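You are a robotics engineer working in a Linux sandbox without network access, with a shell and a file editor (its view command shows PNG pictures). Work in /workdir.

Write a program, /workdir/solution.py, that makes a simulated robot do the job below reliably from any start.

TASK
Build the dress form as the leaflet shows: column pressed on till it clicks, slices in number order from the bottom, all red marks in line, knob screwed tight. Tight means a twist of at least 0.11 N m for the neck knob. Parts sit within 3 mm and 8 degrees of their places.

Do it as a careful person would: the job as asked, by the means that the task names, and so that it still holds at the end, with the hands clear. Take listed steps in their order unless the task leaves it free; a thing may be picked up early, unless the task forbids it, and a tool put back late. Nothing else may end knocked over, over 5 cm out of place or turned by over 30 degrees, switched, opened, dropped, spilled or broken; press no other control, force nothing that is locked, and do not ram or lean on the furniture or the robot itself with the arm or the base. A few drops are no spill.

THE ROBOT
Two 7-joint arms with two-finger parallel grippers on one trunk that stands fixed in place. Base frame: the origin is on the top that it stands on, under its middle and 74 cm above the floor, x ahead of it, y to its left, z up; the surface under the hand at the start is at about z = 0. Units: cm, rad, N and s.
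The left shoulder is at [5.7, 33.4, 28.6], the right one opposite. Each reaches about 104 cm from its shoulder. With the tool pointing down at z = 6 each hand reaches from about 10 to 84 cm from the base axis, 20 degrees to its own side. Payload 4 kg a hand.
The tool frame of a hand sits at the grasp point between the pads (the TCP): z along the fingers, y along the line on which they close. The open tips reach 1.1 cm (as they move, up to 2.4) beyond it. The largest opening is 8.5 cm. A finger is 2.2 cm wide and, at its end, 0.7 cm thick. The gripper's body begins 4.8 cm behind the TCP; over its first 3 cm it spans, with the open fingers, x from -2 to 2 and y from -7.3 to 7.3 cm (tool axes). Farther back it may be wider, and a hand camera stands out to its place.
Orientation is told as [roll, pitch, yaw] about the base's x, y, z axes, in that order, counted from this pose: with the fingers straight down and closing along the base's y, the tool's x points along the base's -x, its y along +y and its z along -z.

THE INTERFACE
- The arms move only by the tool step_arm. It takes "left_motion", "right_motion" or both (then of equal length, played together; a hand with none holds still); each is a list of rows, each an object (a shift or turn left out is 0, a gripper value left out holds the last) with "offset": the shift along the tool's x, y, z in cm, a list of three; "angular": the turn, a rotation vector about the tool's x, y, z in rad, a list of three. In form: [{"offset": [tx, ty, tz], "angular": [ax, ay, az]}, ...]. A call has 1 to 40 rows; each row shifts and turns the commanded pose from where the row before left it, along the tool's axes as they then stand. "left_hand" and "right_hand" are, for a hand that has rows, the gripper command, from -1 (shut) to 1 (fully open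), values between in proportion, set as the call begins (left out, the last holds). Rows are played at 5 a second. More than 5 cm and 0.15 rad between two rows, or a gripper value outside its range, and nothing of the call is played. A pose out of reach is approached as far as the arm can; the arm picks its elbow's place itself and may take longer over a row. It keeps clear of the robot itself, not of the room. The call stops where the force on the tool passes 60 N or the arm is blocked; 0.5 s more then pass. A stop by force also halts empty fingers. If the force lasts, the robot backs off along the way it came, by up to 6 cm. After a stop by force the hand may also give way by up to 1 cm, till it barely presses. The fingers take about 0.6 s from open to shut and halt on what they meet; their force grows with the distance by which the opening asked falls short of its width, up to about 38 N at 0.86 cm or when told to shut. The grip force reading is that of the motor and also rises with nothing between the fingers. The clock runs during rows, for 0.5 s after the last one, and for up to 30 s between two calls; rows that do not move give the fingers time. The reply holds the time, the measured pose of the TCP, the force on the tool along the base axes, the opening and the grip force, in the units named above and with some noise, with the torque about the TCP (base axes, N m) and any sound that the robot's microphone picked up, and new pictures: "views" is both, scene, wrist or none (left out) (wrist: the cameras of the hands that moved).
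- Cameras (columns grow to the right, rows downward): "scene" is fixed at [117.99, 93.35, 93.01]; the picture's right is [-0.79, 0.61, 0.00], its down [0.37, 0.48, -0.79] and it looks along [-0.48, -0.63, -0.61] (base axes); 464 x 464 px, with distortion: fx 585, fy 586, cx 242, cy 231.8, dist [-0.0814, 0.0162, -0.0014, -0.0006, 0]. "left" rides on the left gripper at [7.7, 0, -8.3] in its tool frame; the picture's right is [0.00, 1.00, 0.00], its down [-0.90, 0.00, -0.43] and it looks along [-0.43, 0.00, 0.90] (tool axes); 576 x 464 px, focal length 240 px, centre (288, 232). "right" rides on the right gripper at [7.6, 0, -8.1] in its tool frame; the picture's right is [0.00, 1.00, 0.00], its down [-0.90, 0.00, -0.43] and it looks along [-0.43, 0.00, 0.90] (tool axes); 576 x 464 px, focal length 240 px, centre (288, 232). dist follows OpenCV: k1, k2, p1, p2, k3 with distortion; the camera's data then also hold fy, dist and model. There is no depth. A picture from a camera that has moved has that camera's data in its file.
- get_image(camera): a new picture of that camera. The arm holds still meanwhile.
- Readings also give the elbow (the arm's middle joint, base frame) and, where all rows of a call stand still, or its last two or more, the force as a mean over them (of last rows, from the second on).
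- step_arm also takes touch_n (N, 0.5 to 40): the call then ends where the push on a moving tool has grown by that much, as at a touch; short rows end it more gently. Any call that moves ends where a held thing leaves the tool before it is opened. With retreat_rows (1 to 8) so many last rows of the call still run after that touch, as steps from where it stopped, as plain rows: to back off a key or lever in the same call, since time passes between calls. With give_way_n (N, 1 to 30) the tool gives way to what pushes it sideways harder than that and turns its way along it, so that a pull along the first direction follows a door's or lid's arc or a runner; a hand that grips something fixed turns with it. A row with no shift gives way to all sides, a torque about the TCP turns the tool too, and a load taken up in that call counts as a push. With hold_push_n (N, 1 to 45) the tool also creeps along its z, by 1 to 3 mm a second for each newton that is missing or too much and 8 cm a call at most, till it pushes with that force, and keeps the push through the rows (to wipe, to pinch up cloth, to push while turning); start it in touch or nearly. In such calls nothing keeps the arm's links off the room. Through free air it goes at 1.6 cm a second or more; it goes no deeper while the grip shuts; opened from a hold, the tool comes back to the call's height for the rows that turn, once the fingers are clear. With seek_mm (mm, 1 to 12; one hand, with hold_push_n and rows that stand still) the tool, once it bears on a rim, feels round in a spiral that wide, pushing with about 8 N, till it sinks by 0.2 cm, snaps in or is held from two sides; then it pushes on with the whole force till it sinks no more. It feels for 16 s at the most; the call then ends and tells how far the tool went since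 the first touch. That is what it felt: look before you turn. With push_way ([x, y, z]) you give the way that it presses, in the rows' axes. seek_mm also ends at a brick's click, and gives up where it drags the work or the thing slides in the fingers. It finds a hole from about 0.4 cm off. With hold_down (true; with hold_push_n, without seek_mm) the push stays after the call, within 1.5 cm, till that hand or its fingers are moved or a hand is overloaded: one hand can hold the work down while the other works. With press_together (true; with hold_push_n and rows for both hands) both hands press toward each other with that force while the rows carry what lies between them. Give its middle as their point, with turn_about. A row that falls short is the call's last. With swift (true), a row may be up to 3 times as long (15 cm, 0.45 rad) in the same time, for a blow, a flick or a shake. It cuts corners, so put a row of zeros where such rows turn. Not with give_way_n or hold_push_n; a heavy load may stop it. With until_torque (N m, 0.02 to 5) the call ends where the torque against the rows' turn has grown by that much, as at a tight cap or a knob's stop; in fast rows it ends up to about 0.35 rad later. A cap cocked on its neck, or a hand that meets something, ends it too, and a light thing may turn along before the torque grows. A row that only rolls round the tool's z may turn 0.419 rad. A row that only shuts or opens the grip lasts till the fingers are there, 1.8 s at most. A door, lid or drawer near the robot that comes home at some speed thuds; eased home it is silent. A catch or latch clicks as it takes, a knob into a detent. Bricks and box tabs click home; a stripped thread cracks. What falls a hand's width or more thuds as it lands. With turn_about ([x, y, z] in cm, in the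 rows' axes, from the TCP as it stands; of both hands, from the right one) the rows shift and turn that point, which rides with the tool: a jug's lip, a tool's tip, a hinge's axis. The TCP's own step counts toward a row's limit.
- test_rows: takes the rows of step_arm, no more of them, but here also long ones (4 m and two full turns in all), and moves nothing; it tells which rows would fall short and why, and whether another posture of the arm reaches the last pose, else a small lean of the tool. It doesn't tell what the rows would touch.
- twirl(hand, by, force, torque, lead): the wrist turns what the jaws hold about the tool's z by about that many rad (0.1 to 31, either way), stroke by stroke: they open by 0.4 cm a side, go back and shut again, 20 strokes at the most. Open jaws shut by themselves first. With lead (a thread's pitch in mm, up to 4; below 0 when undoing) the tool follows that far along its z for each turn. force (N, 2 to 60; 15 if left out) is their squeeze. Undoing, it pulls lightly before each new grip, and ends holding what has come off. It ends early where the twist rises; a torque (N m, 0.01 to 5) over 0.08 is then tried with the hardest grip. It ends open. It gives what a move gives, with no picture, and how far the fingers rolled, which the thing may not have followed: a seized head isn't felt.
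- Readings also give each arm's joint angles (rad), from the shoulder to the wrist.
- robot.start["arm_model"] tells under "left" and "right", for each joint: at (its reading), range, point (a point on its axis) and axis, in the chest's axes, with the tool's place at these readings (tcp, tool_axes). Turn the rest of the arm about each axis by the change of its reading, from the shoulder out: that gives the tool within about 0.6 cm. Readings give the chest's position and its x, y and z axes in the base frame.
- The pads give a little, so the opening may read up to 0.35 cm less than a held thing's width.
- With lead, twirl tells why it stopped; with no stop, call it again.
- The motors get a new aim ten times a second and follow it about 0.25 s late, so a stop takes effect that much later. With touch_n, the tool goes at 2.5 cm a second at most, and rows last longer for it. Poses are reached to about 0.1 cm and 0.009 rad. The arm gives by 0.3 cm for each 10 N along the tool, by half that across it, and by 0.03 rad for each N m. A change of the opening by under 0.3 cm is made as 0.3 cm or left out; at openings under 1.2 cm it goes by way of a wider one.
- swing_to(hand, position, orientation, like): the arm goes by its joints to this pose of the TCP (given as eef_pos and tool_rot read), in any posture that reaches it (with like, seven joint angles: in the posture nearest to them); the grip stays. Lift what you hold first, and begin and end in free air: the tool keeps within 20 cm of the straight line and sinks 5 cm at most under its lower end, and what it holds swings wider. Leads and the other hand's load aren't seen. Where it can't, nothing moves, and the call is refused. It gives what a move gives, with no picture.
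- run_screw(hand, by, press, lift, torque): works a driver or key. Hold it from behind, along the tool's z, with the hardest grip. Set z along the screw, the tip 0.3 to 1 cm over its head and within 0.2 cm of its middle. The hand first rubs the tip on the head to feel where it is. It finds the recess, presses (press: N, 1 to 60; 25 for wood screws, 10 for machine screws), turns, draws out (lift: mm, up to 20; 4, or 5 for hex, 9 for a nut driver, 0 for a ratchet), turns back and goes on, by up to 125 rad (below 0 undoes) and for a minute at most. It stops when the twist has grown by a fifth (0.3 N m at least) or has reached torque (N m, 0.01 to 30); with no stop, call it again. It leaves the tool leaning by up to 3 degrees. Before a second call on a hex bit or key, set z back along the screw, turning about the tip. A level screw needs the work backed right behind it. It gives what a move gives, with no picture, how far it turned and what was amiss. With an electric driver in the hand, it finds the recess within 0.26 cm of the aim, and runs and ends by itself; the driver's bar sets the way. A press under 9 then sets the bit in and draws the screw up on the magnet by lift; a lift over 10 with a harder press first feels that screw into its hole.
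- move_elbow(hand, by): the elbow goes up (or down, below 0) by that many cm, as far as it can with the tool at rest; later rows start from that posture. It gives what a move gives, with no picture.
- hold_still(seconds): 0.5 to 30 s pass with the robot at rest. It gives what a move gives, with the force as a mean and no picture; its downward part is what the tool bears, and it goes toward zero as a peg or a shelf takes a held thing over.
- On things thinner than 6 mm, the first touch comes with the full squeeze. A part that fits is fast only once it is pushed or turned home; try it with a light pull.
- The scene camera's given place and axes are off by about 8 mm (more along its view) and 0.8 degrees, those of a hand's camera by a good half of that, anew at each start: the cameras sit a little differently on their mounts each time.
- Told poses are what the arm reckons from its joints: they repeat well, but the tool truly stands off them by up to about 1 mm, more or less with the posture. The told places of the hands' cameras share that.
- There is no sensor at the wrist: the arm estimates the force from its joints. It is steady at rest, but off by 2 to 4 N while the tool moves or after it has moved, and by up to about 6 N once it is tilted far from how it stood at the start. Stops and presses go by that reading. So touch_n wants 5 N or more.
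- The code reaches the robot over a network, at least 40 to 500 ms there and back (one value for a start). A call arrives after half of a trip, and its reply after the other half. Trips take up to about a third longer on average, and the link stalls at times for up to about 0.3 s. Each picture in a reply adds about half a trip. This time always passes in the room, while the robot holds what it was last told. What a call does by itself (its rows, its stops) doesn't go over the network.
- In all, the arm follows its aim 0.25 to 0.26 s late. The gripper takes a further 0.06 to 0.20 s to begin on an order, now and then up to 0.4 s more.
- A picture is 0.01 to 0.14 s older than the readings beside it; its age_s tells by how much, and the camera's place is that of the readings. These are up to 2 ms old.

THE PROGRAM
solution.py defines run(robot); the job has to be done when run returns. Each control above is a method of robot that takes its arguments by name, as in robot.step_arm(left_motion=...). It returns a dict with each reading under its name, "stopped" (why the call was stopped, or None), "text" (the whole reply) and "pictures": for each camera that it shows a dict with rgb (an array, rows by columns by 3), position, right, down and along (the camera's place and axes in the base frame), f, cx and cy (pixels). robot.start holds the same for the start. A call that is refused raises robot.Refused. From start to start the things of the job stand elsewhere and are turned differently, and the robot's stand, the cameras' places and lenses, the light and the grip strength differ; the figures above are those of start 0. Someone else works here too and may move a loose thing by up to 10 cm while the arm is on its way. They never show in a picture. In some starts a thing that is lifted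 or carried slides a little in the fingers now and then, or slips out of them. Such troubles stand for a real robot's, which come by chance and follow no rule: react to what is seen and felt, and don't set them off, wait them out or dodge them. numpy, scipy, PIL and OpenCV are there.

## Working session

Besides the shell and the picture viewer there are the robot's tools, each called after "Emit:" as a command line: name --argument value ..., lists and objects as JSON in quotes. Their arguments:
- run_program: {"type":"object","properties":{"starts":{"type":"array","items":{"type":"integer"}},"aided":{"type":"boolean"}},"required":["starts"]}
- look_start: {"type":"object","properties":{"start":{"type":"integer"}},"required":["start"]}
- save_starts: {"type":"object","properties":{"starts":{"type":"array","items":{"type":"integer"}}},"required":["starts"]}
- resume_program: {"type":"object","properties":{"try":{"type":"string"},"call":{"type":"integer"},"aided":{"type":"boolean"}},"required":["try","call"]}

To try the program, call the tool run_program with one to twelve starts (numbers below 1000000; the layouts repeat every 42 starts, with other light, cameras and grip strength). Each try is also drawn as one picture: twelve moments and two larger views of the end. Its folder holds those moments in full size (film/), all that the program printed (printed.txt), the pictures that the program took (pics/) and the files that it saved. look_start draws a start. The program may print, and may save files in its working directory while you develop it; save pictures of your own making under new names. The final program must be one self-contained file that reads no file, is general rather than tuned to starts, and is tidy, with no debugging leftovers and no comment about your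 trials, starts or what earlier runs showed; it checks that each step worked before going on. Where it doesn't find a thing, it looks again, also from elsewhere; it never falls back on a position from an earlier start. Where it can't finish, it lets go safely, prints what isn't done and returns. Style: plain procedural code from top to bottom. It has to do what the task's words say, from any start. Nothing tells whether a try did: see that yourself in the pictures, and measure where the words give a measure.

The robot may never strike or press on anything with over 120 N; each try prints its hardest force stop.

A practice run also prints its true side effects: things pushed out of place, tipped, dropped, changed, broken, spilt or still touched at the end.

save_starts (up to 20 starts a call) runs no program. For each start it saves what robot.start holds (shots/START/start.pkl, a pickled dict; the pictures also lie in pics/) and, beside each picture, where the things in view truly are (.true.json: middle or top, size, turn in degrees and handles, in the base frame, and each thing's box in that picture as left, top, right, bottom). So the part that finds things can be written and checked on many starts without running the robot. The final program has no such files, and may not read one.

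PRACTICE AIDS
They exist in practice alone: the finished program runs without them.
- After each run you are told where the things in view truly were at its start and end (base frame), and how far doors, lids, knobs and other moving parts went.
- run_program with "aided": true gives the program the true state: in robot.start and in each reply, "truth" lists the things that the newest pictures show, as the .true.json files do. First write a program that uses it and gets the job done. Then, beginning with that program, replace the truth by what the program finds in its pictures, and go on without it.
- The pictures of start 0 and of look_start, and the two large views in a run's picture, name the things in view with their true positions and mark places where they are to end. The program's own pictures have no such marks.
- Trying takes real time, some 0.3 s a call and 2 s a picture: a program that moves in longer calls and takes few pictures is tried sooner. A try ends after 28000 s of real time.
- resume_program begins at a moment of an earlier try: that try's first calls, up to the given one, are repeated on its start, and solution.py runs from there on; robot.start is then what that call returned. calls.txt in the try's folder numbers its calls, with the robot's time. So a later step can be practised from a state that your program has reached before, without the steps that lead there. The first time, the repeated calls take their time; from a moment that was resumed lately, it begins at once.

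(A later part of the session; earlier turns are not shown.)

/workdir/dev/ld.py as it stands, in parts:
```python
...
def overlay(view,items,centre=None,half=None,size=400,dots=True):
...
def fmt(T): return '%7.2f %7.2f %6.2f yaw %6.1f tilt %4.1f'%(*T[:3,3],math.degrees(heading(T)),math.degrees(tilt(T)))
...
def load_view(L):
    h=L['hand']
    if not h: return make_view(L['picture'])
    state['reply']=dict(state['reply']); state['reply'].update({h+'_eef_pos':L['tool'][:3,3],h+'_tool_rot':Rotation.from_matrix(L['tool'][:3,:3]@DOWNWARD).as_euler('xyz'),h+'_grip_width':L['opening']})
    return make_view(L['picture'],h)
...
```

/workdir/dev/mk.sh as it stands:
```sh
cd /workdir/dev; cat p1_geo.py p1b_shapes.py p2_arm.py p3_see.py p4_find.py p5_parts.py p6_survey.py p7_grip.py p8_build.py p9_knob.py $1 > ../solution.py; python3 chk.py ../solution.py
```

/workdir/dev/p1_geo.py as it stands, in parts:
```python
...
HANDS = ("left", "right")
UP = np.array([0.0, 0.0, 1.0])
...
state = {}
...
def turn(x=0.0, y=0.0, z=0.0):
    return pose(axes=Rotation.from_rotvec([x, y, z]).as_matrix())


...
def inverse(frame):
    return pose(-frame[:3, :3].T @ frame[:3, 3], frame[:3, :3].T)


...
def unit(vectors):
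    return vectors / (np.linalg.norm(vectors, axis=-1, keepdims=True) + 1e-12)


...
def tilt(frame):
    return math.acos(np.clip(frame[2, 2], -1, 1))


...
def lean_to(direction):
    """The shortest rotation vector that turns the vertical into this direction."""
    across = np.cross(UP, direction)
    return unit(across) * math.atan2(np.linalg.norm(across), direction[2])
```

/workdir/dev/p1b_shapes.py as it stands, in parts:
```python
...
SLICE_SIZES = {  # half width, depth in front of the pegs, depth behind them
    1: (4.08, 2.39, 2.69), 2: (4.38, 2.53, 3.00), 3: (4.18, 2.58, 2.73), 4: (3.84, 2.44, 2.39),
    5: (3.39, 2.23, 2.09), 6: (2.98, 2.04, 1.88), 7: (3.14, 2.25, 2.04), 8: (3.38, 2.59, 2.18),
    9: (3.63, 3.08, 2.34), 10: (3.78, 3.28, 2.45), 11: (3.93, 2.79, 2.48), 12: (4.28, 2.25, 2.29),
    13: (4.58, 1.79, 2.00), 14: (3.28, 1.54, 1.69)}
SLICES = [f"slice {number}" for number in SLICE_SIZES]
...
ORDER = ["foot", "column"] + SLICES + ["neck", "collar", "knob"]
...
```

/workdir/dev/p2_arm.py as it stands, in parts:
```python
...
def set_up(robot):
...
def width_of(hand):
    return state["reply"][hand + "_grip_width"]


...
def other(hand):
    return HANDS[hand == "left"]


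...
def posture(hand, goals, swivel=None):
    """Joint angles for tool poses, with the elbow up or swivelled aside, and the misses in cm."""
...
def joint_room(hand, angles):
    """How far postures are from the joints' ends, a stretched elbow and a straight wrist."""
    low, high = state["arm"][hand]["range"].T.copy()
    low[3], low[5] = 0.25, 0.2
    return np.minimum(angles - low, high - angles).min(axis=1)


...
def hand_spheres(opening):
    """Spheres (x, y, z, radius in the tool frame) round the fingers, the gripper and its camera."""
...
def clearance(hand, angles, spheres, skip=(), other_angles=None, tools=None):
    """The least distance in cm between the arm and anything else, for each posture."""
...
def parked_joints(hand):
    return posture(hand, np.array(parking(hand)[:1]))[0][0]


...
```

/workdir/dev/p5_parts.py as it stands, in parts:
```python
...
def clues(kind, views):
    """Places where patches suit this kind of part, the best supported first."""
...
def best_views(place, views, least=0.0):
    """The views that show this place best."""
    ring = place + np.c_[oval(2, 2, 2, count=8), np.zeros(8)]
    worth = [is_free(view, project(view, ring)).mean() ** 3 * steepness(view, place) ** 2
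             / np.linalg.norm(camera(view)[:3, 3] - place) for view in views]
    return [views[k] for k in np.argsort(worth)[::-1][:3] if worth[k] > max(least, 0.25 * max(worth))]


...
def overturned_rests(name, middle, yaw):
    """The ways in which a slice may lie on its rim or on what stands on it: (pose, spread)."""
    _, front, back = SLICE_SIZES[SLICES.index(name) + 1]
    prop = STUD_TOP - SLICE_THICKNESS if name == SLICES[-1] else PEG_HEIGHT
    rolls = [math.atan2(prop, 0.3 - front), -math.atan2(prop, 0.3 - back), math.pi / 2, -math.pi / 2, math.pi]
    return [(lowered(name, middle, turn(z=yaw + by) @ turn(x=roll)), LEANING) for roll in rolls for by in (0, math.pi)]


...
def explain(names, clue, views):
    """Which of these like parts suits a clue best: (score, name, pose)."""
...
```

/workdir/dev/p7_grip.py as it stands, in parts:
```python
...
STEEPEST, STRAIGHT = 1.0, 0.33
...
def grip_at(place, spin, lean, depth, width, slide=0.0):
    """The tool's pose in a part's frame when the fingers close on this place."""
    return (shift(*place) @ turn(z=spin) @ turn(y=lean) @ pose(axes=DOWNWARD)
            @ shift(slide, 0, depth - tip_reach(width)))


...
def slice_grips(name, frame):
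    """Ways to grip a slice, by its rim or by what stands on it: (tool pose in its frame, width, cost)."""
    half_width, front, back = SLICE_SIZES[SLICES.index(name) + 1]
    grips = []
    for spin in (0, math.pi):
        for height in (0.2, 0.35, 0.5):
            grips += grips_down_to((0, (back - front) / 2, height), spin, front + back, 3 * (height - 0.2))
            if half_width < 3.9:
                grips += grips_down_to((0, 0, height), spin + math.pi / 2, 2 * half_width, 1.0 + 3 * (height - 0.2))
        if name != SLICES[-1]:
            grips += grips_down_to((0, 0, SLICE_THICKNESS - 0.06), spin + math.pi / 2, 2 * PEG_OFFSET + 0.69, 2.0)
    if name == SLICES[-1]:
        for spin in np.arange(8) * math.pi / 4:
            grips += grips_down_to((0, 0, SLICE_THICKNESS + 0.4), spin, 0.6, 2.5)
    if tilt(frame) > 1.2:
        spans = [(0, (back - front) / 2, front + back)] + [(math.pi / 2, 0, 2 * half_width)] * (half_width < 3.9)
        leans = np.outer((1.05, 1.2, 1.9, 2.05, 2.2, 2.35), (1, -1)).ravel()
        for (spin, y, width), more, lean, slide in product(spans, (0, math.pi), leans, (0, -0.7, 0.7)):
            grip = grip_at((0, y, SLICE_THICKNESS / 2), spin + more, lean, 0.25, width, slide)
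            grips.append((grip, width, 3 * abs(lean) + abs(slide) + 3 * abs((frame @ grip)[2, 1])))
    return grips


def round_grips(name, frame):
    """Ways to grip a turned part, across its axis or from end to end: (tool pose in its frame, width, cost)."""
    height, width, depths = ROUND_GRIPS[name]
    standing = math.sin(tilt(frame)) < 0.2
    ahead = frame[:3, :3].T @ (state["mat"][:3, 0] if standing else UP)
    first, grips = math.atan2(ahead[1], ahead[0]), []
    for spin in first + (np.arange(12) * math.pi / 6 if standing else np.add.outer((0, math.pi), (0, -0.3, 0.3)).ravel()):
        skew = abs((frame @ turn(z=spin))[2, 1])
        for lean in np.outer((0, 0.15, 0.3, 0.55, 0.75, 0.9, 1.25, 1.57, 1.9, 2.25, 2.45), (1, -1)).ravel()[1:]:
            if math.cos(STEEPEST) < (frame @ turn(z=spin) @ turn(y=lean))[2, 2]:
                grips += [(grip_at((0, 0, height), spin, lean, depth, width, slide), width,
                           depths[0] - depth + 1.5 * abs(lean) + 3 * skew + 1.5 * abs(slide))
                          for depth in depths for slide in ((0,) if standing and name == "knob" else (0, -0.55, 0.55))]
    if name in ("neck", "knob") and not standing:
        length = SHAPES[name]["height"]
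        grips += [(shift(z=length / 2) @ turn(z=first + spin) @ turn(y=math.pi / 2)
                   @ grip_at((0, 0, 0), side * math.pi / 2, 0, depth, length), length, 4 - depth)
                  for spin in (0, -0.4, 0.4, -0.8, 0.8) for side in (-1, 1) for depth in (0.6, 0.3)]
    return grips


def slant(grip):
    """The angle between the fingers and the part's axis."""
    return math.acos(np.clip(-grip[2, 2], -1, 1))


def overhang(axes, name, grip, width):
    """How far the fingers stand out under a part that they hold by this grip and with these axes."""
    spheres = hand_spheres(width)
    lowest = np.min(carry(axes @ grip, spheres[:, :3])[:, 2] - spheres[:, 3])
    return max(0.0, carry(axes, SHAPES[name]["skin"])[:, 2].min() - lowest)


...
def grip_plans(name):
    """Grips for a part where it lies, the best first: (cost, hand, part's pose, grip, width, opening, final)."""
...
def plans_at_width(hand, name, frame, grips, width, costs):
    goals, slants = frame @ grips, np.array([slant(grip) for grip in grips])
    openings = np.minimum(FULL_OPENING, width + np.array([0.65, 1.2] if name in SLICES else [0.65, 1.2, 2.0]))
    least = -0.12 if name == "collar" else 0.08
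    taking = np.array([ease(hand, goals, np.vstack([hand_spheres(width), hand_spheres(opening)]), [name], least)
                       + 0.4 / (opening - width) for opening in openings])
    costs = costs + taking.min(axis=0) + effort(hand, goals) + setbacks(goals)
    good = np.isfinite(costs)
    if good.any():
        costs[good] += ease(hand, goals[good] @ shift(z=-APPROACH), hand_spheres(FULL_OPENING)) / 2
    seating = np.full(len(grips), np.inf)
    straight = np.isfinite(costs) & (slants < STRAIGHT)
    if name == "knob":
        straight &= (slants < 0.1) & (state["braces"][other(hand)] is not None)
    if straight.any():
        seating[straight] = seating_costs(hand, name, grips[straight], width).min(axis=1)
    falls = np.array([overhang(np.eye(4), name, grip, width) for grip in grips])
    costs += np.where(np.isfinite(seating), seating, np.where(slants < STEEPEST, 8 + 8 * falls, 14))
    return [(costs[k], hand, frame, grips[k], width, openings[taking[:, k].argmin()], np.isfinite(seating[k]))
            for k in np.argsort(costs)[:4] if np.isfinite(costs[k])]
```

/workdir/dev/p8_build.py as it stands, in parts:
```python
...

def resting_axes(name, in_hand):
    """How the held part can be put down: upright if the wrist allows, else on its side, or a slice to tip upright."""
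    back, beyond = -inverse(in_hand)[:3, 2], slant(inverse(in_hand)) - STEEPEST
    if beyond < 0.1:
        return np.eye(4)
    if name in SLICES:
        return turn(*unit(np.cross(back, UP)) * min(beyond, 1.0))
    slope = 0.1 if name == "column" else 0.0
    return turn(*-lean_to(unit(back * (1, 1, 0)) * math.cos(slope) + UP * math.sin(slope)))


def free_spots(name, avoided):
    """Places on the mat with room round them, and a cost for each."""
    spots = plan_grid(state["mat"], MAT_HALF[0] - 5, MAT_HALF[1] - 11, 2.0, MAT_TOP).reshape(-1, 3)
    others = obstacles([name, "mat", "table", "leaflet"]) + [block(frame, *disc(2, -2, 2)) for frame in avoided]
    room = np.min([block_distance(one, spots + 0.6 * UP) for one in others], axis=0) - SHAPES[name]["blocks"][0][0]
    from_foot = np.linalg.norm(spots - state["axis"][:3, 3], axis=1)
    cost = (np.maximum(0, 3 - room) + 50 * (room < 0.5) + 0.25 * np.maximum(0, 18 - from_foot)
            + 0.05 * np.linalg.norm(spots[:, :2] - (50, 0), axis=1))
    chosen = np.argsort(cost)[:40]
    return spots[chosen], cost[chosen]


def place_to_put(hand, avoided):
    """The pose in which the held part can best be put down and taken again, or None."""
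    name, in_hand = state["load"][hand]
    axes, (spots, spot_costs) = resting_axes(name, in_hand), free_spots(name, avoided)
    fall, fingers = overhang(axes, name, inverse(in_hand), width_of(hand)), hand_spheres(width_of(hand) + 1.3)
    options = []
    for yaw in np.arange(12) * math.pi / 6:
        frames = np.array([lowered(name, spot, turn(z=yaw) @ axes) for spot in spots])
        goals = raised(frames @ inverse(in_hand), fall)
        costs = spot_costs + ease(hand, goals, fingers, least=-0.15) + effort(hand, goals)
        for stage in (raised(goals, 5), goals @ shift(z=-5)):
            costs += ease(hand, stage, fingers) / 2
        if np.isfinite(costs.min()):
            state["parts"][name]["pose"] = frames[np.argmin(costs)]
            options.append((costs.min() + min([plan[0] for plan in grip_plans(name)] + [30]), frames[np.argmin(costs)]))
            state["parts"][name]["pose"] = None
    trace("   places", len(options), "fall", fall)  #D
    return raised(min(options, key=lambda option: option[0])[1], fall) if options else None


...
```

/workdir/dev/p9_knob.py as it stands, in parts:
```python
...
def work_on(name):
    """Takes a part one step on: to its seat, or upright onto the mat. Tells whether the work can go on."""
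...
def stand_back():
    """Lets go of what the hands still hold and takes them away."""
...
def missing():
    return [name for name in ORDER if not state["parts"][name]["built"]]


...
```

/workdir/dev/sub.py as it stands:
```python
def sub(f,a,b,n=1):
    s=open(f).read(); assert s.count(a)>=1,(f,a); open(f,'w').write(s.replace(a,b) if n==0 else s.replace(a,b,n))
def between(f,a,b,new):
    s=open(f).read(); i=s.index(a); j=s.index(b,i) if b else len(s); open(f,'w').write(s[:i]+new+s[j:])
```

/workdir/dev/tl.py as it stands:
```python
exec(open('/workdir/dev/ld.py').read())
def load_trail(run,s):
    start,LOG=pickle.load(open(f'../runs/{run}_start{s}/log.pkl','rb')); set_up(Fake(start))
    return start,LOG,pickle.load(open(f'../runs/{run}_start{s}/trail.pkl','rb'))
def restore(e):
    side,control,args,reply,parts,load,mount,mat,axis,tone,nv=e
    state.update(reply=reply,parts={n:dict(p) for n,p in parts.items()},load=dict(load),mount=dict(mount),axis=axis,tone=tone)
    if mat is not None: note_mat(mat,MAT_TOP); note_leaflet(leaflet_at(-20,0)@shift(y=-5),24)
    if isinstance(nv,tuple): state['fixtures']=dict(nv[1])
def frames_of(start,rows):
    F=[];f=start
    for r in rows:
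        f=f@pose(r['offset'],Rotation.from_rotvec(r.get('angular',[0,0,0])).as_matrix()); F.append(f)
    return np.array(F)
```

View /tmp/m.png

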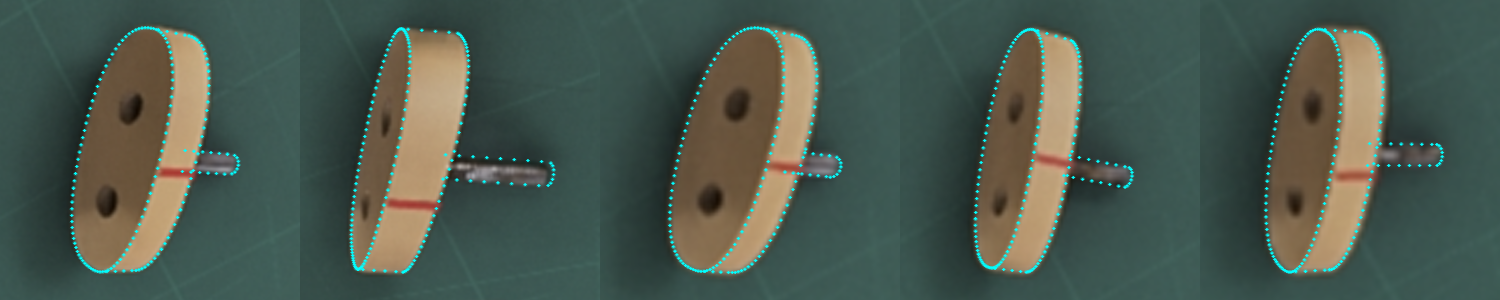

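```bash
cd /workdir/dev; cat > t65.py <<'EOF'
exec(open('/workdir/dev/tl.py').read())
start,LOG,T=load_trail('019',20)
k=[i for i,e in enumerate(T) if e[3]['t']>742.2][0]; restore(T[k]); nv=T[k][10][0]; rep=T[k][3]
V=[load_view(L) for L in LOG[nv+1:nv+4]]; state['reply']=rep
c=[c for c in clues('pale',V) if c['middle'][0]>75][0]
s,n,f=explain(['slice 14'],c,V); print(s,fmt(f)); bv=best_views(c['middle'],V)
cv2.imwrite('/tmp/m.png',np.hstack([overlay(v,[(n,f)],size=300,half=50) for v in bv])[...,::-1])
state['parts']['slice 14']['pose']=None
for m in ORDER[3:]: state['parts'][m].update(pose=None,built=False)
n='slice 2'
for f,_ in overturned_rests(n,np.array([52,-20,2.]),0.7)[::8]:
    O=[o for o in slice_grips(n,f) if slant(f@o[0])<STEEPEST]
    G=np.array([f@o[0] for o in O]); print(len(O))
    for h in HANDS[1:]:
        a,miss=posture(h,G); room=joint_room(h,a); sp=np.vstack([hand_spheres(O[0][1]),hand_spheres(O[0][1]+.65)])
        gaps=clearance(h,a,sp,[n],parked_joints(other(h)),G)
        for o,g,m,r,gp in zip(O,G,miss,room,gaps): print('  slant %.2f world %.2f camup %d miss %.2f room %.2f gap %.2f'%(slant(o[0]),slant(g),g[2,0]>0,m,r,gp))
EOF
OMP_NUM_THREADS=1 python3 t65.py
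```

```text
0.499600571751801   79.22    6.76   1.87 yaw  -82.4 tilt 122.7
24
  slant 2.20 world 0.97 camup 0 miss 0.00 room -0.07 gap -1.34
  slant 2.20 world 0.97 camup 0 miss 0.00 room -0.05 gap -1.14
  slant 2.20 world 0.97 camup 0 miss 0.00 room -0.10 gap -1.49
  slant 2.20 world 0.97 camup 1 miss 0.00 room -0.03 gap -0.61
  slant 2.20 world 0.97 camup 1 miss 0.00 room -0.03 gap -0.92
  slant 2.20 world 0.97 camup 1 miss 0.00 room -0.03 gap -0.07
  slant 2.35 world 0.84 camup 0 miss 0.00 room 0.22 gap -0.53
  slant 2.35 world 0.84 camup 0 miss 0.00 room 0.23 gap -0.05
  slant 2.35 world 0.84 camup 0 miss 0.00 room 0.20 gap -0.68
  slant 2.35 world 0.84 camup 1 miss 0.00 room 0.00 gap -0.53
  slant 2.35 world 0.84 camup 1 miss 0.00 room -0.00 gap -0.68
  slant 2.35 world 0.84 camup 1 miss 0.00 room 0.01 gap -0.05
  slant 2.20 world 0.97 camup 0 miss 0.00 room -0.03 gap -0.73
  slant 2.20 world 0.97 camup 0 miss 0.00 room -0.03 gap -0.19
  slant 2.20 world 0.97 camup 0 miss 0.00 room -0.03 gap -1.27
  slant 2.20 world 0.97 camup 1 miss 0.00 room -0.07 gap -1.34
  slant 2.20 world 0.97 camup 1 miss 0.00 room -0.10 gap -1.49
  slant 2.20 world 0.97 camup 1 miss 0.00 room -0.05 gap -1.14
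  slant 2.35 world 0.84 camup 0 miss 0.00 room 0.00 gap -0.53
  slant 2.35 world 0.84 camup 0 miss 0.00 room 0.01 gap -0.05
  slant 2.35 world 0.84 camup 0 miss 0.00 room -0.01 gap -0.68
  slant 2.35 world 0.84 camup 1 miss 0.00 room -0.07 gap -0.53
  slant 2.35 world 0.84 camup 1 miss 0.00 room -0.06 gap -0.68
  slant 2.35 world 0.84 camup 1 miss 0.00 room -0.08 gap -0.05
24
  slant 2.20 world 0.94 camup 0 miss 0.00 room -0.22 gap -0.81
  slant 2.20 world 0.94 camup 0 miss 0.00 room -0.17 gap -0.36
  slant 2.20 world 0.94 camup 0 miss 4.52 room -0.30 gap -1.38
  slant 2.20 world 0.94 camup 1 miss 0.00 room 0.09 gap 0.29
  slant 2.20 world 0.94 camup 1 miss 0.00 room 0.08 gap -0.28
  slant 2.20 world 0.94 camup 1 miss 0.00 room 0.09 gap 0.86
  slant 2.35 world 0.79 camup 0 miss 0.00 room 0.12 gap 0.37
  slant 2.35 world 0.79 camup 0 miss 0.00 room 0.14 gap 0.87
  slant 2.35 world 0.79 camup 0 miss 0.00 room 0.10 gap -0.13
  slant 2.35 world 0.79 camup 1 miss 0.00 room -0.01 gap 0.37
  slant 2.35 world 0.79 camup 1 miss 0.00 room 0.02 gap -0.13
  slant 2.35 world 0.79 camup 1 miss 0.00 room -0.03 gap 0.87
  slant 2.20 world 0.94 camup 0 miss 0.00 room 0.09 gap -0.81
  slant 2.20 world 0.94 camup 0 miss 0.00 room 0.09 gap -0.25
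  slant 2.20 world 0.94 camup 0 miss 0.00 room 0.08 gap -1.38
  slant 2.20 world 0.94 camup 1 miss 0.00 room -0.22 gap -0.43
  slant 2.20 world 0.94 camup 1 miss 4.40 room -0.30 gap -0.44
  slant 2.20 world 0.94 camup 1 miss 0.00 room -0.17 gap -0.37
  slant 2.35 world 0.79 camup 0 miss 0.00 room 0.13 gap 0.37
  slant 2.35 world 0.79 camup 0 miss 0.00 room 0.14 gap 0.87
  slant 2.35 world 0.79 camup 0 miss 0.00 room 0.13 gap -0.13
  slant 2.35 world 0.79 camup 1 miss 0.00 room 0.12 gap 0.37
  slant 2.35 world 0.79 camup 1 miss 0.00 room 0.10 gap -0.13
  slant 2.35 world 0.79 camup 1 miss 0.00 room 0.14 gap 0.87
```

View /tmp/m.png

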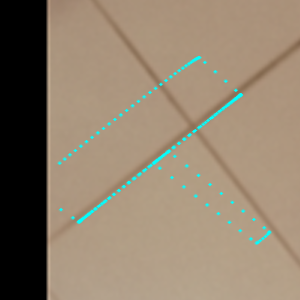

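```bash
cd /workdir/dev; python3 - <<'EOF'
from sub import *
between('p7_grip.py','    if tilt(frame) > 1.2:\n','def round_grips','''    return grips + (overturned_grips(name, frame) if tilt(frame) > 1.2 else [])


def overturned_grips(name, frame):
    """Ways to grip an overturned slice by its rim, the better the nearer they come from its top side."""
    half_width, front, back = SLICE_SIZES[SLICES.index(name) + 1]
    spans = [(0, (back - front) / 2, front + back)] + [(math.pi / 2, 0, 2 * half_width)] * (half_width < 3.9)
    leans, grips = np.outer((1.05, 1.2, 1.9, 2.05, 2.2, 2.3, 2.4, 3.0), (1, -1)).ravel(), []
    for (spin, y, width), more, lean, slide, height in product(spans, (0, math.pi), leans, (0, -0.7, 0.7), (0.6, 0.35)):
        grip = grip_at((0, y, height), spin + more, lean, 0.25, width, slide)
        grips.append((grip, width, 5 * abs(lean) + abs(slide) - height + 3 * abs((frame @ grip)[2, 1])))
    return grips


''')
s=open('p8_build.py').read()
a=s.index('def resting_axes'); b=s.index('def free_spots')
open('p8_build.py','w').write(s[:a]+s[b:])
sub('p7_grip.py','def overhang(','''def resting_axes(name, grip):
    """How a part that is held by this grip can be put down: upright if the wrist allows.

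    Else a turned part goes on its side, and a slice on its edge so that it tips upright, or on its face again.
    """
    back, beyond = -grip[:3, 2], slant(grip) - STEEPEST
    if beyond < 0.1:
        return np.eye(4)
    if name in SLICES:
        return turn(*unit(np.cross(back, UP)) * min(beyond, 1.15)) if beyond < 1.5 else turn(y=math.pi)
    slope = 0.1 if name == "column" else 0.0
    return turn(*-lean_to(unit(back * (1, 1, 0)) * math.cos(slope) + UP * math.sin(slope)))


def overhang(''')
sub('p8_build.py','resting_axes(name, in_hand), free_spots','resting_axes(name, inverse(in_hand)), free_spots')
sub('p7_grip.py','''    falls = np.array([overhang(np.eye(4), name, grip, width) for grip in grips])
    costs += np.where(np.isfinite(seating), seating, np.where(slants < STEEPEST, 8 + 8 * falls, 14))
''','''    falls = np.array([overhang(resting_axes(name, grip), name, grip, width) for grip in grips])
    costs += np.where(np.isfinite(seating), seating, np.where(slants < STEEPEST, 8 + 8 * falls, 14 + falls))
''')
sub('p8_build.py','grip_plans(name)] + [30])','grip_plans(name)] + [40])')
EOF
sed -n 30,62p p7_grip.py; sh mk.sh; OMP_NUM_THREADS=1 python3 t64.py
```

```text
    """Ways to grip a slice, by its rim or by what stands on it: (tool pose in its frame, width, cost)."""
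    half_width, front, back = SLICE_SIZES[SLICES.index(name) + 1]
    grips = []
    for spin in (0, math.pi):
        for height in (0.2, 0.35, 0.5):
            grips += grips_down_to((0, (back - front) / 2, height), spin, front + back, 3 * (height - 0.2))
            if half_width < 3.9:
                grips += grips_down_to((0, 0, height), spin + math.pi / 2, 2 * half_width, 1.0 + 3 * (height - 0.2))
        if name != SLICES[-1]:
            grips += grips_down_to((0, 0, SLICE_THICKNESS - 0.06), spin + math.pi / 2, 2 * PEG_OFFSET + 0.69, 2.0)
    if name == SLICES[-1]:
        for spin in np.arange(8) * math.pi / 4:
            grips += grips_down_to((0, 0, SLICE_THICKNESS + 0.4), spin, 0.6, 2.5)
    return grips + (overturned_grips(name, frame) if tilt(frame) > 1.2 else [])


def overturned_grips(name, frame):
    """Ways to grip an overturned slice by its rim, the better the nearer they come from its top side."""
    half_width, front, back = SLICE_SIZES[SLICES.index(name) + 1]
    spans = [(0, (back - front) / 2, front + back)] + [(math.pi / 2, 0, 2 * half_width)] * (half_width < 3.9)
    leans, grips = np.outer((1.05, 1.2, 1.9, 2.05, 2.2, 2.3, 2.4, 3.0), (1, -1)).ravel(), []
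    for (spin, y, width), more, lean, slide, height in product(spans, (0, math.pi), leans, (0, -0.7, 0.7), (0.6, 0.35)):
        grip = grip_at((0, y, height), spin + more, lean, 0.25, width, slide)
        grips.append((grip, width, 5 * abs(lean) + abs(slide) - height + 3 * abs((frame @ grip)[2, 1])))
    return grips


def round_grips(name, frame):
    """Ways to grip a turned part, across its axis or from end to end: (tool pose in its frame, width, cost)."""
    height, width, depths = ROUND_GRIPS[name]
    standing = math.sin(tilt(frame)) < 0.2
    ahead = frame[:3, :3].T @ (state["mat"][:3, 0] if standing else UP)
    first, grips = math.atan2(ahead[1], ahead[0]), []
unused: ['slice_shape', 'label'] dups: []
  58.79  -15.95   1.20 yaw  148.5 tilt 14.9 0.0
 742.3 confirm slice 14 None 0.0 
False 0.474515438079834
    pale [ 54.  -18.7] slice 14 0.59
    pale [79.3  7.3] slice 14 0.5
  54.64  -18.13   3.23 yaw  140.3 tilt 115.0 0.5916872286711907 0.8112709522247314
 742.3 confirm slice 14 slice 14 0.57 [54.64 -18.11 3.21 yaw 140.3 tilt 114.9]
True 0.3654305934906006
20.8 right slant 1.20 world 0.81 w 6.56
21.2 right slant 1.20 world 0.81 w 6.56
21.7 right slant 1.20 world 0.81 w 6.56
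21.7 right slant 1.20 world 0.81 w 6.56
24.1 left slant 1.90 world 0.11 w 6.56
24.4 left slant 1.90 world 0.11 w 6.56
 742.3    places 6 fall 0.14
  48.11   -4.28   1.67 yaw   30.0 tilt 11.5 1.0000000000002147 3.856959581375122
 742.3    places 2 fall 0.0
slice 2 tilt 163 28.1 left slant 2.30 world 0.88 w 5.53 -> ('  52.05   -9.62   5.20 yaw   90.0 tilt 65.9', 1.15)
 742.3    places 4 fall 0.0
slice 2 tilt 165 27.9 right slant 2.30 world 0.87 w 5.53 -> ('  52.05  -10.72   5.20 yaw   90.0 tilt 65.9', 1.15)
 742.3    places 8 fall 0.0
slice 2 tilt 90 11.9 right slant 0.80 world 0.77 w 3.29 -> ('  46.04    1.82   1.20 yaw  180.0 tilt  0.0', 0.8)
 742.3    places 8 fall 0.0
slice 2 tilt 90 11.9 right slant 0.80 world 0.77 w 3.29 -> ('  46.04   -0.18   1.20 yaw    0.0 tilt  0.0', 0.8)
 742.3    places 3 fall 0.0
slice 2 tilt 180 27.2 right slant 2.40 world 0.74 w 5.53 -> ('  52.05  -10.72   5.20 yaw   90.0 tilt 65.9', 1.25)
 742.3    places 5 fall 0.0
slice 6 tilt 158 23.3 right slant 1.90 world 0.86 w 5.96 -> ('  49.82   -7.77   2.80 yaw   30.0 tilt 51.6', 1.0)
 742.3    places 5 fall 0.0
slice 6 tilt 156 23.5 right slant 1.90 world 0.82 w 5.96 -> ('  49.82   -7.77   2.67 yaw -150.0 tilt 51.6', 1.0)
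 742.3    places 7 fall 0.0
slice 6 tilt 90 10.9 right slant 0.80 world 0.77 w 5.96 -> ('  48.05   -4.18   1.20 yaw  180.0 tilt  0.0', 0.8)
 742.3    places 8 fall 0.0
slice 6 tilt 90 10.9 right slant 0.80 world 0.77 w 5.96 -> ('  46.04   -0.18   1.20 yaw    0.0 tilt  0.0', 0.8)
 742.3    places 4 fall 0.0
slice 6 tilt 180 25.3 right slant 2.30 world 0.84 w 5.96 -> ('  46.32   -0.65   3.06 yaw -150.0 tilt 65.9', 1.15)
 742.3    places 6 fall 0.17
slice 10 tilt 167 24.5 right slant 2.05 world 0.86 w 7.56 -> ('  46.04   -0.70   4.22 yaw  180.0 tilt 60.2', 1.0)
 742.3    places 5 fall 0.0
slice 10 tilt 162 24.3 right slant 2.05 world 0.78 w 7.56 -> ('  49.79   -7.72   3.32 yaw -150.0 tilt 60.2', 1.0)
 742.3    places 7 fall 0.0
slice 10 tilt 90 11.0 right slant 0.80 world 0.77 w 7.56 -> ('  48.05   -4.18   1.20 yaw  180.0 tilt  0.0', 0.8)
 742.3    places 8 fall 0.0
slice 10 tilt 90 11.0 right slant 0.80 world 0.77 w 7.56 -> ('  46.04   -0.18   1.20 yaw    0.0 tilt  0.0', 0.8)
 742.3    places 5 fall 0.0
slice 10 tilt 180 25.6 right slant 2.30 world 0.84 w 7.56 -> ('  46.32   -0.65   4.19 yaw -150.0 tilt 65.9', 1.15)
 742.3    places 12 fall 0.0
slice 13 tilt 155 31.5 right slant 3.00 world 0.46 w 3.79 -> ('  46.04   -0.18   3.10 yaw  -60.0 tilt 180.0', 0.14)
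 742.3    places 12 fall 0.0
slice 13 tilt 158 30.6 right slant 3.00 world 0.41 w 3.79 -> ('  46.04   -0.18   3.10 yaw  -60.0 tilt 180.0', 0.14)
 742.3    places 8 fall 0.0
slice 13 tilt 90 11.9 right slant 0.80 world 0.77 w 3.29 -> ('  46.04   -0.18   1.20 yaw   30.0 tilt  0.0', 0.8)
 742.3    places 8 fall 0.0
slice 13 tilt 90 11.9 right slant 0.80 world 0.77 w 3.29 -> ('  46.04   -0.18   1.20 yaw    0.0 tilt  0.0', 0.8)
 742.3    places 3 fall 0.0
slice 13 tilt 180 27.2 right slant 2.40 world 0.74 w 3.79 -> ('  52.05  -10.72   5.38 yaw   90.0 tilt 65.9', 1.25)
```

```bash
cd /workdir/dev; cat > mkres.py <<'EOF'
# usage: mkres.py run start time -> res.py: a run() that carries on from that moment
import base64,zlib
exec(open('/workdir/dev/tl.py').read())
run_,s,t=sys.argv[1],sys.argv[2],float(sys.argv[3])
start,LOG,T=load_trail(run_,s)
k=[i for i,e in enumerate(T) if e[3]['t']>t][0]; e=T[k]
st={k:v for k,v in start.items() if k in('arm_model','chest position')}
blob=base64.b64encode(zlib.compress(pickle.dumps((st,dict(parts=e[4],load=e[5],mount=e[6],mat=e[7],axis=e[8],tone=e[9],fixtures=e[10][1]))))).decode()
open('res.py','w').write('''

def run(robot):
    import pickle, base64, zlib
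    st, saved = pickle.loads(zlib.decompress(base64.b64decode("%s")))
    robot.start.update(st)
    set_up(robot)
    state.update(saved)
    state["opening"] = {hand: width_of(hand) for hand in HANDS}
    try:
        tries, going = dict.fromkeys(ORDER, 0), True
        while going and missing() and tries[missing()[0]] < 14:
            tries[missing()[0]] += 1
            going = work_on(missing()[0])
        stand_back()
        print("missing", missing())
    finally:
        pickle.dump((robot.start, state["views"]), open("log.pkl", "wb"))
        pickle.dump(state["trail"], open("trail.pkl", "wb"))
'''%blob)
print(e[3]['t'],e[5],{n:p['built'] for n,p in e[4].items() if not p['built']})
EOF
OMP_NUM_THREADS=1 python3 mkres.py 019 20 739.0; sh mk.sh res.py
```

```text
739.4 {'left': None, 'right': None} {'slice 14': False, 'neck': False, 'collar': False, 'knob': False}
unused: ['slice_shape', 'label'] dups: ['run']
```

Emit:
resume_program --try "019_start20" --call 369

```text
start 20: the program ran to its end; ended at 1845 s after 326 calls; force stops 0; side effects: none; picture: runs/020_start20/film.png
truly, at the start (base frame, cm): form foot middle [64.2, 4.3, 2.7], turned -85.0 degrees; form slice middle [54.7, 24.3, 2.2], turned 28.0 degrees; form slice middle [44.0, -10.2, 2.2], turned 97.0 degrees; form slice middle [67.8, -12.6, 2.2], turned -72.0 degrees; form slice middle [40.1, 29.6, 2.2], turned -34.0 degrees; form slice middle [44.8, -33.6, 2.2], turned 91.0 degrees; form slice middle [51.5, 42.7, 2.2], turned 133.0 degrees; form slice middle [66.2, 43.9, 1.8], turned 11.0 degrees; form slice middle [53.6, -30.4, 2.2], turned -93.0 degrees; form slice middle [52.1, 13.9, 2.2], turned 104.0 degrees; form slice middle [44.6, -21.6, 2.2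], turned 94.0 degrees; form slice middle [67.6, 18.0, 2.2], turned -170.0 degrees; form slice middle [64.4, 29.1, 2.2], turned 107.0 degrees; form slice middle [44.1, 14.2, 2.2], turned 87.0 degrees; form slice middle [56.2, -22.1, 3.4], turned 87.0 degrees; form neck middle [71.0, -29.9, 1.1], turned 104.0 degrees
truly, at the end (base frame, cm): form foot middle [64.2, 4.3, 2.7], turned -85.0 degrees; form slice middle [64.3, 4.3, 8.2], turned -85.0 degrees; form slice middle [64.4, 4.4, 9.4], turned -85.0 degrees; form slice middle [64.2, 4.4, 10.6], turned -85.0 degrees; form slice middle [64.1, 4.3, 11.8], turned -85.0 degrees; form slice middle [64.1, 4.3, 13.0], turned -85.0 degrees; form slice middle [64.1, 4.3, 14.2], turned -85.0 degrees; form slice middle [64.0, 4.3, 15.4], turned -85.0 degrees; form slice middle [63.9, 4.3, 16.6], turned -85.0 degrees; form slice middle [63.7, 4.3, 17.8], turned -85.0 degrees; form slice middle [63.7, 4.3, 19.0], turned -85.0 degrees; form slice middle [64.0, 4.3, 20.2], turned -85.0 degrees; form slice middle [64.2, 4.4, 21.4], turned -85.0 degrees; form slice middle [64.3, 4.4, 22.6], turned -85.0 degrees; form slice middle [64.3, 4.4, 25.0], turned -85.0 degrees; form neck middle [64.2, 4.3, 25.1], turned -152.0 degrees
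   , -0.12124356,  0.        ])) [0.]
1769.0 no glide left [ 0.45  1.06 -0.16  0.06  0.16  2.02  1.66] [50.6 12.8 18.7] (3.141592653589793, array([-1.71450552e-17, -1.40000000e-01,  0.00000000e+00])) [0.]
1769.0 no glide left [ 0.45  1.06 -0.16  0.06  0.16  2.02  1.66] [51.4  9.6 18.7] (-2.6179938779914944, array([ 0.07      , -0.12124356,  0.        ])) [0.]
1769.0 no glide left [ 0.45  1.06 -0.16  0.06  0.16  2.02  1.66] [70.8 18.4 18.7] (2.0943951023931953, array([-0.12124356, -0.07      ,  0.        ])) [0.]
1769.0 no glide left [ 0.45  1.06 -0.16  0.06  0.16  2.02  1.66] [73.9 18.4 19. ] (1.0350555689415903, array([-0.12148272, -0.129019  ,  0.        ])) [0.]
1769.0 no glide left [ 0.45  1.06 -0.16  0.06  0.16  2.02  1.66] [74.9 20.8 18. ] (1.0335825472282858, array([-0.26266579, -0.06967981,  0.        ])) [0.]
1769.0 no glide left [ 0.45  1.06 -0.16  0.06  0.16  2.02  1.66] [70.7 19.3 18.4] (1.5567267165490397, array([-0.14093275, -0.19868464,  0.        ])) [0.]
1769.0 no glide left [ 0.45  1.06 -0.16  0.06  0.16  2.02  1.66] [71.7 21.6 17.5] (1.56079779162777, array([-0.28188958, -0.14001556,  0.        ])) [0.]
1769.0 no glide left [ 0.45  1.06 -0.16  0.06  0.16  2.02  1.66] [74.  22.5 17.1] (1.5707963267948963, array([-3.4000000e-01,  5.5805063e-17,  0.0000000e+00])) [0.]
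1769.0 no glide left [ 0.45  1.06 -0.16  0.06  0.16  2.02  1.66] [47. 54. 34.] (2.4, array([ 0., -0.,  0.])) [0.]
1802.2 no glide left [ 0.45  1.06 -0.16  0.06  0.16  2.02  1.66] [47. 54. 34.] (2.4, array([ 0., -0.,  0.])) [0.]
1807.2 no glide left [ 0.45  1.06 -0.16  0.06  0.16  2.02  1.66] [47. 54. 34.] (2.4, array([ 0., -0.,  0.])) [0.]
1811.7 no glide left [ 0.45  1.06 -0.16  0.06  0.16  2.02  1.66] [47. 54. 34.] (2.4, array([ 0., -0.,  0.])) [0.]
1817.5 no glide left [ 0.45  1.06 -0.16  0.06  0.16  2.02  1.66] [47. 54. 34.] (2.4, array([ 0., -0.,  0.])) [0.]
1821.9 no glide left [ 0.45  1.06 -0.16  0.06  0.16  2.02  1.66] [47. 54. 34.] (2.4, array([ 0., -0.,  0.])) [0.]
1826.8 no glide left [ 0.45  1.06 -0.16  0.06  0.16  2.02  1.66] [47. 54. 34.] (2.4, array([ 0., -0.,  0.])) [0.]
1831.2 no glide left [ 0.45  1.06 -0.16  0.06  0.16  2.02  1.66] [47. 54. 34.] (2.4, array([ 0., -0.,  0.])) [0.]
1836.1 no glide left [ 0.45  1.06 -0.16  0.06  0.16  2.02  1.66] [47. 54. 34.] (2.4, array([ 0., -0.,  0.])) [0.]
1840.5 looked again 9 [('knob', 0.0)]
1840.5 no glide left [ 0.45  1.06 -0.16  0.06  0.16  2.02  1.66] [47. 54. 34.] (2.4, array([ 0., -0.,  0.])) [0.]
missing ['knob']
```

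```bash
cd /workdir; grep -v "no glide" runs/020_start20/printed.txt | cut -c1-230 | head -90; echo; grep "no glide" runs/020_start20/printed.txt | head -5 | cut -c1-220; grep -c "no glide" runs/020_start20/printed.txt
```

```text
 741.5 confirm slice 14 None 0.0 
 747.7 looked again 3 [('slice 14', 0.61), ('neck', 0.59)]
 752.6 confirm slice 14 slice 14 0.6 [54.62 -18.11 3.23 yaw 140.3 tilt 114.7]
 760.5 pick slice 14 right [54.72 -18.01 3.19 yaw 140.7 tilt 115.5] 0.15 0.39 slant 1.2 open 1.2 cost 20.81
 771.2 confirm slice 14 slice 14 0.59 [54.61 -18.20 3.27 yaw 140.3 tilt 114.4]
 781.9    elbow right 0.97 0.4 (np.float64(0.052104684944225904), np.float64(0.006730851572214659))
 781.9 pick slice 14 right [54.64 -18.17 3.27 yaw 140.1 tilt 115.1] 0.04 0.28 slant 1.9 open 1.2 cost 23.54
 792.5    elbow right -0.9 -0.2 (np.float64(0.05373995708932892), np.float64(0.0067245887117288565))
 794.6 confirm slice 14 slice 14 0.58 [54.61 -18.19 3.30 yaw 140.3 tilt 114.4]
 805.0 pick slice 14 right [54.66 -18.11 3.22 yaw 140.0 tilt 115.3] 0.11 0.3 slant 1.2 open 1.2 cost 23.81
 815.8 confirm slice 14 slice 14 0.6 [54.59 -18.20 3.25 yaw 140.3 tilt 114.5]
 818.5    stopover [ 59.96 -29.94  14.07]
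 824.5    sweep right [-0.32  0.36  0.    2.31 -1.6   0.85  2.61] [-0.61  0.89 -0.39  2.37 -2.15  0.72 -2.79] 4.41
 835.8 pick slice 14 right [54.58 -18.13 3.26 yaw 140.1 tilt 115.8] 0.07 0.43 slant 1.05 open 1.2 cost 24.17
 840.3    shut 6.61 6.56 32.7 [ 0.4   0.03 -0.1 ] [-0.2, 0.9, -1.3]
 841.7    places 6 fall 3.21
 851.2    left the tool stopped in row 22 (right hand): the held thing left the tool; the commanded pose is now the measured one 0.0
 852.8    LOST slice 14 [48.74 -5.98 9.41 yaw -17.4 tilt 19.3] 
 852.8    stopped 
 859.4 confirm slice 14 None 0.0 
 865.9 looked again 3 [('slice 14', 0.62), ('neck', 0.59)]
 874.0    elbow right -0.72 -0.34 (np.float64(0.07296186265319198), np.float64(0.002166276101463937))
 876.2 confirm slice 14 slice 14 0.55 [42.10 -8.11 3.07 yaw -38.4 tilt 112.5]
 884.6 pick slice 14 left [41.85 -7.99 3.06 yaw -38.7 tilt 112.6] 0.28 0.51 slant 1.9 open 1.2 cost 24.05
 889.3    shut 6.61 6.56 33.0 [-0.19  0.67 -0.43] [-1.1, -0.5, 1.3]
 891.5    places 5 fall 0.0
 902.9    elbow left 0.61 0.28 (np.float64(0.07247425983160585), np.float64(0.005803794157291603))
 902.9    in hand [-2.11  0.57 -0.03] [-15.98   7.45  -2.05] 0.68
 906.5 put down [47.80 9.42 2.41 yaw 150.0 tilt 51.5] True [ 0.15 -0.8  -0.69] [0.7, 1.3, 1.9]
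 916.4 confirm slice 14 slice 14 0.19 [48.57 10.55 4.96 yaw 150.5 tilt 175.0]
 920.9    elbow left -0.62 -0.39 (np.float64(0.02829530143556984), np.float64(0.005611791415898952))
 924.5 looked again 3 [('slice 14', 0.57), ('neck', 0.59)]
 931.3    elbow left -0.66 -0.31 (np.float64(0.03549261680005584), np.float64(0.0032231948703823096))
 931.3 confirm slice 14 slice 14 0.52 [48.52 10.68 3.05 yaw 151.6 tilt 112.5]
 935.3 pick slice 14 left [48.54 10.61 3.04 yaw 151.2 tilt 113.0] 0.07 0.63 slant 1.2 open 1.2 cost 20.11
 940.2    shut 6.61 6.56 32.8 [0.4  0.26 0.37] [-0.1, 1.2, 0.1]
 941.6    places 5 fall 0.11
 953.8    elbow left -0.8 -0.07 (np.float64(0.08656867754571532), np.float64(0.0023552475066142293))
 953.8    in hand [ 1.19  0.83 -0.14] [-17.73 -24.02  -3.67] 0.82
 957.2 put down [44.11 -6.08 1.61 yaw -30.0 tilt 11.4] True [ 0.46 -0.4   1.7 ] [-0.7, 1.4, 1.8]
 967.9    elbow left 0.79 0.28 (np.float64(0.07719483740375913), np.float64(0.006707432441620836))
 973.6 pick slice 14 left [44.48 -5.92 1.30 yaw -29.3 tilt 6.9] 0.08 0.75 slant 0.0 open 1.2 cost 1.2
 978.3    shut 3.28 3.23 33.0 [0.37 0.3  0.08] [-0.4, -0.8, -0.9]
 984.0    in hand [1.52 1.29 0.47] [-7.62 18.62  2.29] 0.24
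 984.0    places 12 fall 0.0
 996.2    in hand [0.19 0.96 1.22] [ 19.18   3.08 -22.95] 0.37
 999.8 put down [48.05 -4.18 1.20 yaw -90.0 tilt 0.0] True [-0.14  0.19  1.89] [-1.2, 0.9, 2.6]
1006.7 pick slice 14 left [47.97 -4.24 1.34 yaw -92.0 tilt 0.5] 0.11 0.81 slant 0.0 open 1.2 cost 0.68
1011.6    shut 3.25 3.23 32.8 [ 0.06 -0.4  -0.47] [-0.9, 0.3, 1.0]
1016.6    in hand [-0.66  1.1   1.96] [ 1.06 21.43 -1.14] 0.5
1016.6    stack slice 13 [64.11 4.17 21.67 yaw -84.6 tilt 0.1] [ 0.37  0.1  -0.29] 0.91 off axis [-0.23 -0.2 ]
1018.6    steer [-0.4   0.28  0.  ] [ 0.4  -0.28 -0.96]
1020.5    down [ 0.4  -0.28  0.14] False [0.7, 1.1, 2.2]
1025.8    placed [64.14 4.21 22.88 yaw -84.8 tilt 0.1] [ 0.29  0.38 -0.22] 0.96
1033.8 confirm neck neck 0.62 [70.13 -30.30 1.25 yaw -71.1 tilt 89.8]
1044.7 pick neck right [71.73 -29.91 1.22 yaw 122.8 tilt 90.7] 0.36 0.4 slant 0.75 open 0.65 cost 13.18
1051.9    elbow right 0.74 0.19 (np.float64(0.08892261130891542), np.float64(0.007773737629445019))
1054.0 confirm neck neck 0.58 [72.14 -29.83 1.26 yaw 52.5 tilt 92.2]
1059.2 pick neck right [70.13 -30.29 1.17 yaw -124.8 tilt 88.1] 0.07 0.62 slant 1.57 open 2.0 cost 16.7
1063.6    shut 2.41 2.4 32.5 [ 0.35  0.04 -0.18] [0.9, 0.3, -1.0]
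1065.0    places 12 fall 0.0
1084.2    in hand [ 0.93 -0.13  0.66] [ -9.67 -16.4   -1.45] 0.71
1087.3 put down [47.20 -3.65 2.40 yaw -121.8 tilt 90.0] False [ 0.38  0.31 -1.21] [1.0, -1.0, -2.2]
1094.2 confirm neck neck 0.59 [47.30 -3.46 2.37 yaw 172.9 tilt 91.1]
1098.3 pick neck right [47.27 -3.42 2.36 yaw 172.0 tilt 91.1] 0.05 0.75 slant 0.9 open 2.0 cost 10.05
1103.0    shut 2.41 2.4 33.0 [ 0.83  0.16 -0.39] [0.7, -2.4, -0.3]
1104.6    places 6 fall 0.0
1130.6    far fit neck 0.64 0.86 (np.float64(0.39770862813919877), np.float64(0.14299925843595684))
1130.6    in hand [0.39 0.38 5.49] [  5.88 167.04 -43.27] 0.86
1133.9 put down [48.05 -4.18 1.20 yaw -60.0 tilt 0.0] False [-0.3   0.3  -1.88] [-0.6, 1.1, -0.6]
1141.1 confirm neck neck 0.76 [47.97 -3.95 1.20 yaw -69.6 tilt 0.5]
1147.4 pick neck right [48.01 -3.98 1.20 yaw -70.2 tilt 0.2] 0.05 0.8 slant 0.15 open 2.0 cost 0.56
1152.6    shut 2.35 2.4 32.8 [-0.31 -0.55 -0.22] [1.2, -0.4, -1.1]
1158.5    in hand [-0.63  0.59  0.25] [  8.98 -15.47  -5.39] 0.68
1158.5    stack slice 14 [64.34 4.18 22.90 yaw -84.8 tilt 0.2] [ 2.04 -0.32  0.05] 0.95 off axis [ 2.11 -0.14]
1161.7    steer [ 0.62  0.49 -0.  ] [-0.02  0.31  0.41]
1166.1    down [ 0.28 -0.19 -0.19] False [0.5, 2.0, -0.1]
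1171.0    placed [64.38 4.13 24.10 yaw 49.9 tilt 0.1] [ 0.4  -0.51 -0.05] 0.63
1177.0 confirm collar collar 0.78 [42.90 1.88 2.21 yaw -0.2 tilt 0.2]
1185.8    elbow right -0.87 -0.33 (np.float64(0.04765566566563534), np.float64(0.003923053823734609))
1185.8 pick collar right [42.92 1.91 2.21 yaw -0.3 tilt 0.2] 0.03 0.91 slant 0.3 open 2.0 cost 1.13
1190.3    shut 2.64 2.66 33.3 [0.22 0.04 0.31] [-0.2, -0.6, -0.7]
1195.4    far fit collar 0.76 0.86 (np.float64(0.3189344175148273), np.float64(0.19820313525774838))
1195.4    in hand [-1.63  0.63  2.76] [  17.24 -212.91   20.64] 0.86
1195.4    stack neck [64.34 4.10 24.09 yaw 48.9 tilt 0.0] [-0.43 -0.25 -0.09] 0.44 off axis [ 2.07 -0.9 ]
1197.2    steer [-0.01  0.12 -0.  ] [ 0.01 -0.12  0.58]
1199.6    down [ 0.31  0.18 -0.82] False [-1.3, 0.7, -0.5]
1204.0    placed [64.39 4.19 26.09 yaw -41.4 tilt 0.1] [ 0.52  0.81 -0.06] 0.74
1211.6 confirm knob knob 0.85 [56.10 35.13 1.18 yaw -83.4 tilt 0.3]
1211.6 bracing plan left inf [0.   1.57 0.  ] -4.06

 815.8 no glide right [ 0.47  1.02 -0.    0.97  0.37  1.5   2.02] [ 50.2 -23.2   7.4] (-2.2364049043755316, array([ 0.70826836, -0.63307687,  0.        ])) [1.15]
 852.8 no glide right [-0.39  0.94 -0.54  2.   -1.23  0.64 -0.85] [48.1 -5.5 10.8] (1.5731413026769163, array([ 1.05212031,  0.00532805, -0.        ])) [0.]
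1444.6 no glide left [ 0.45  1.05 -0.16  0.08  0.16  2.01  1.66] [61.   9.8 33.1] (2.0943951023931953, array([-0.12124356, -0.07      ,  0.        ])) [0.]
1444.6 no glide left [ 0.45  1.05 -0.16  0.08  0.16  2.01  1.66] [64.2 10.7 33.1] (1.5707963267948963, array([-1.40000000e-01,  3.10862447e-17,  0.00000000e+00])) [0.08]
1444.6 no glide left [ 0.45  1.05 -0.16  0.08  0.16  2.01  1.66] [58.7  7.4 33.1] (2.6179938779914944, array([-0.07      , -0.12124356,  0.        ])) [0.]
258
```

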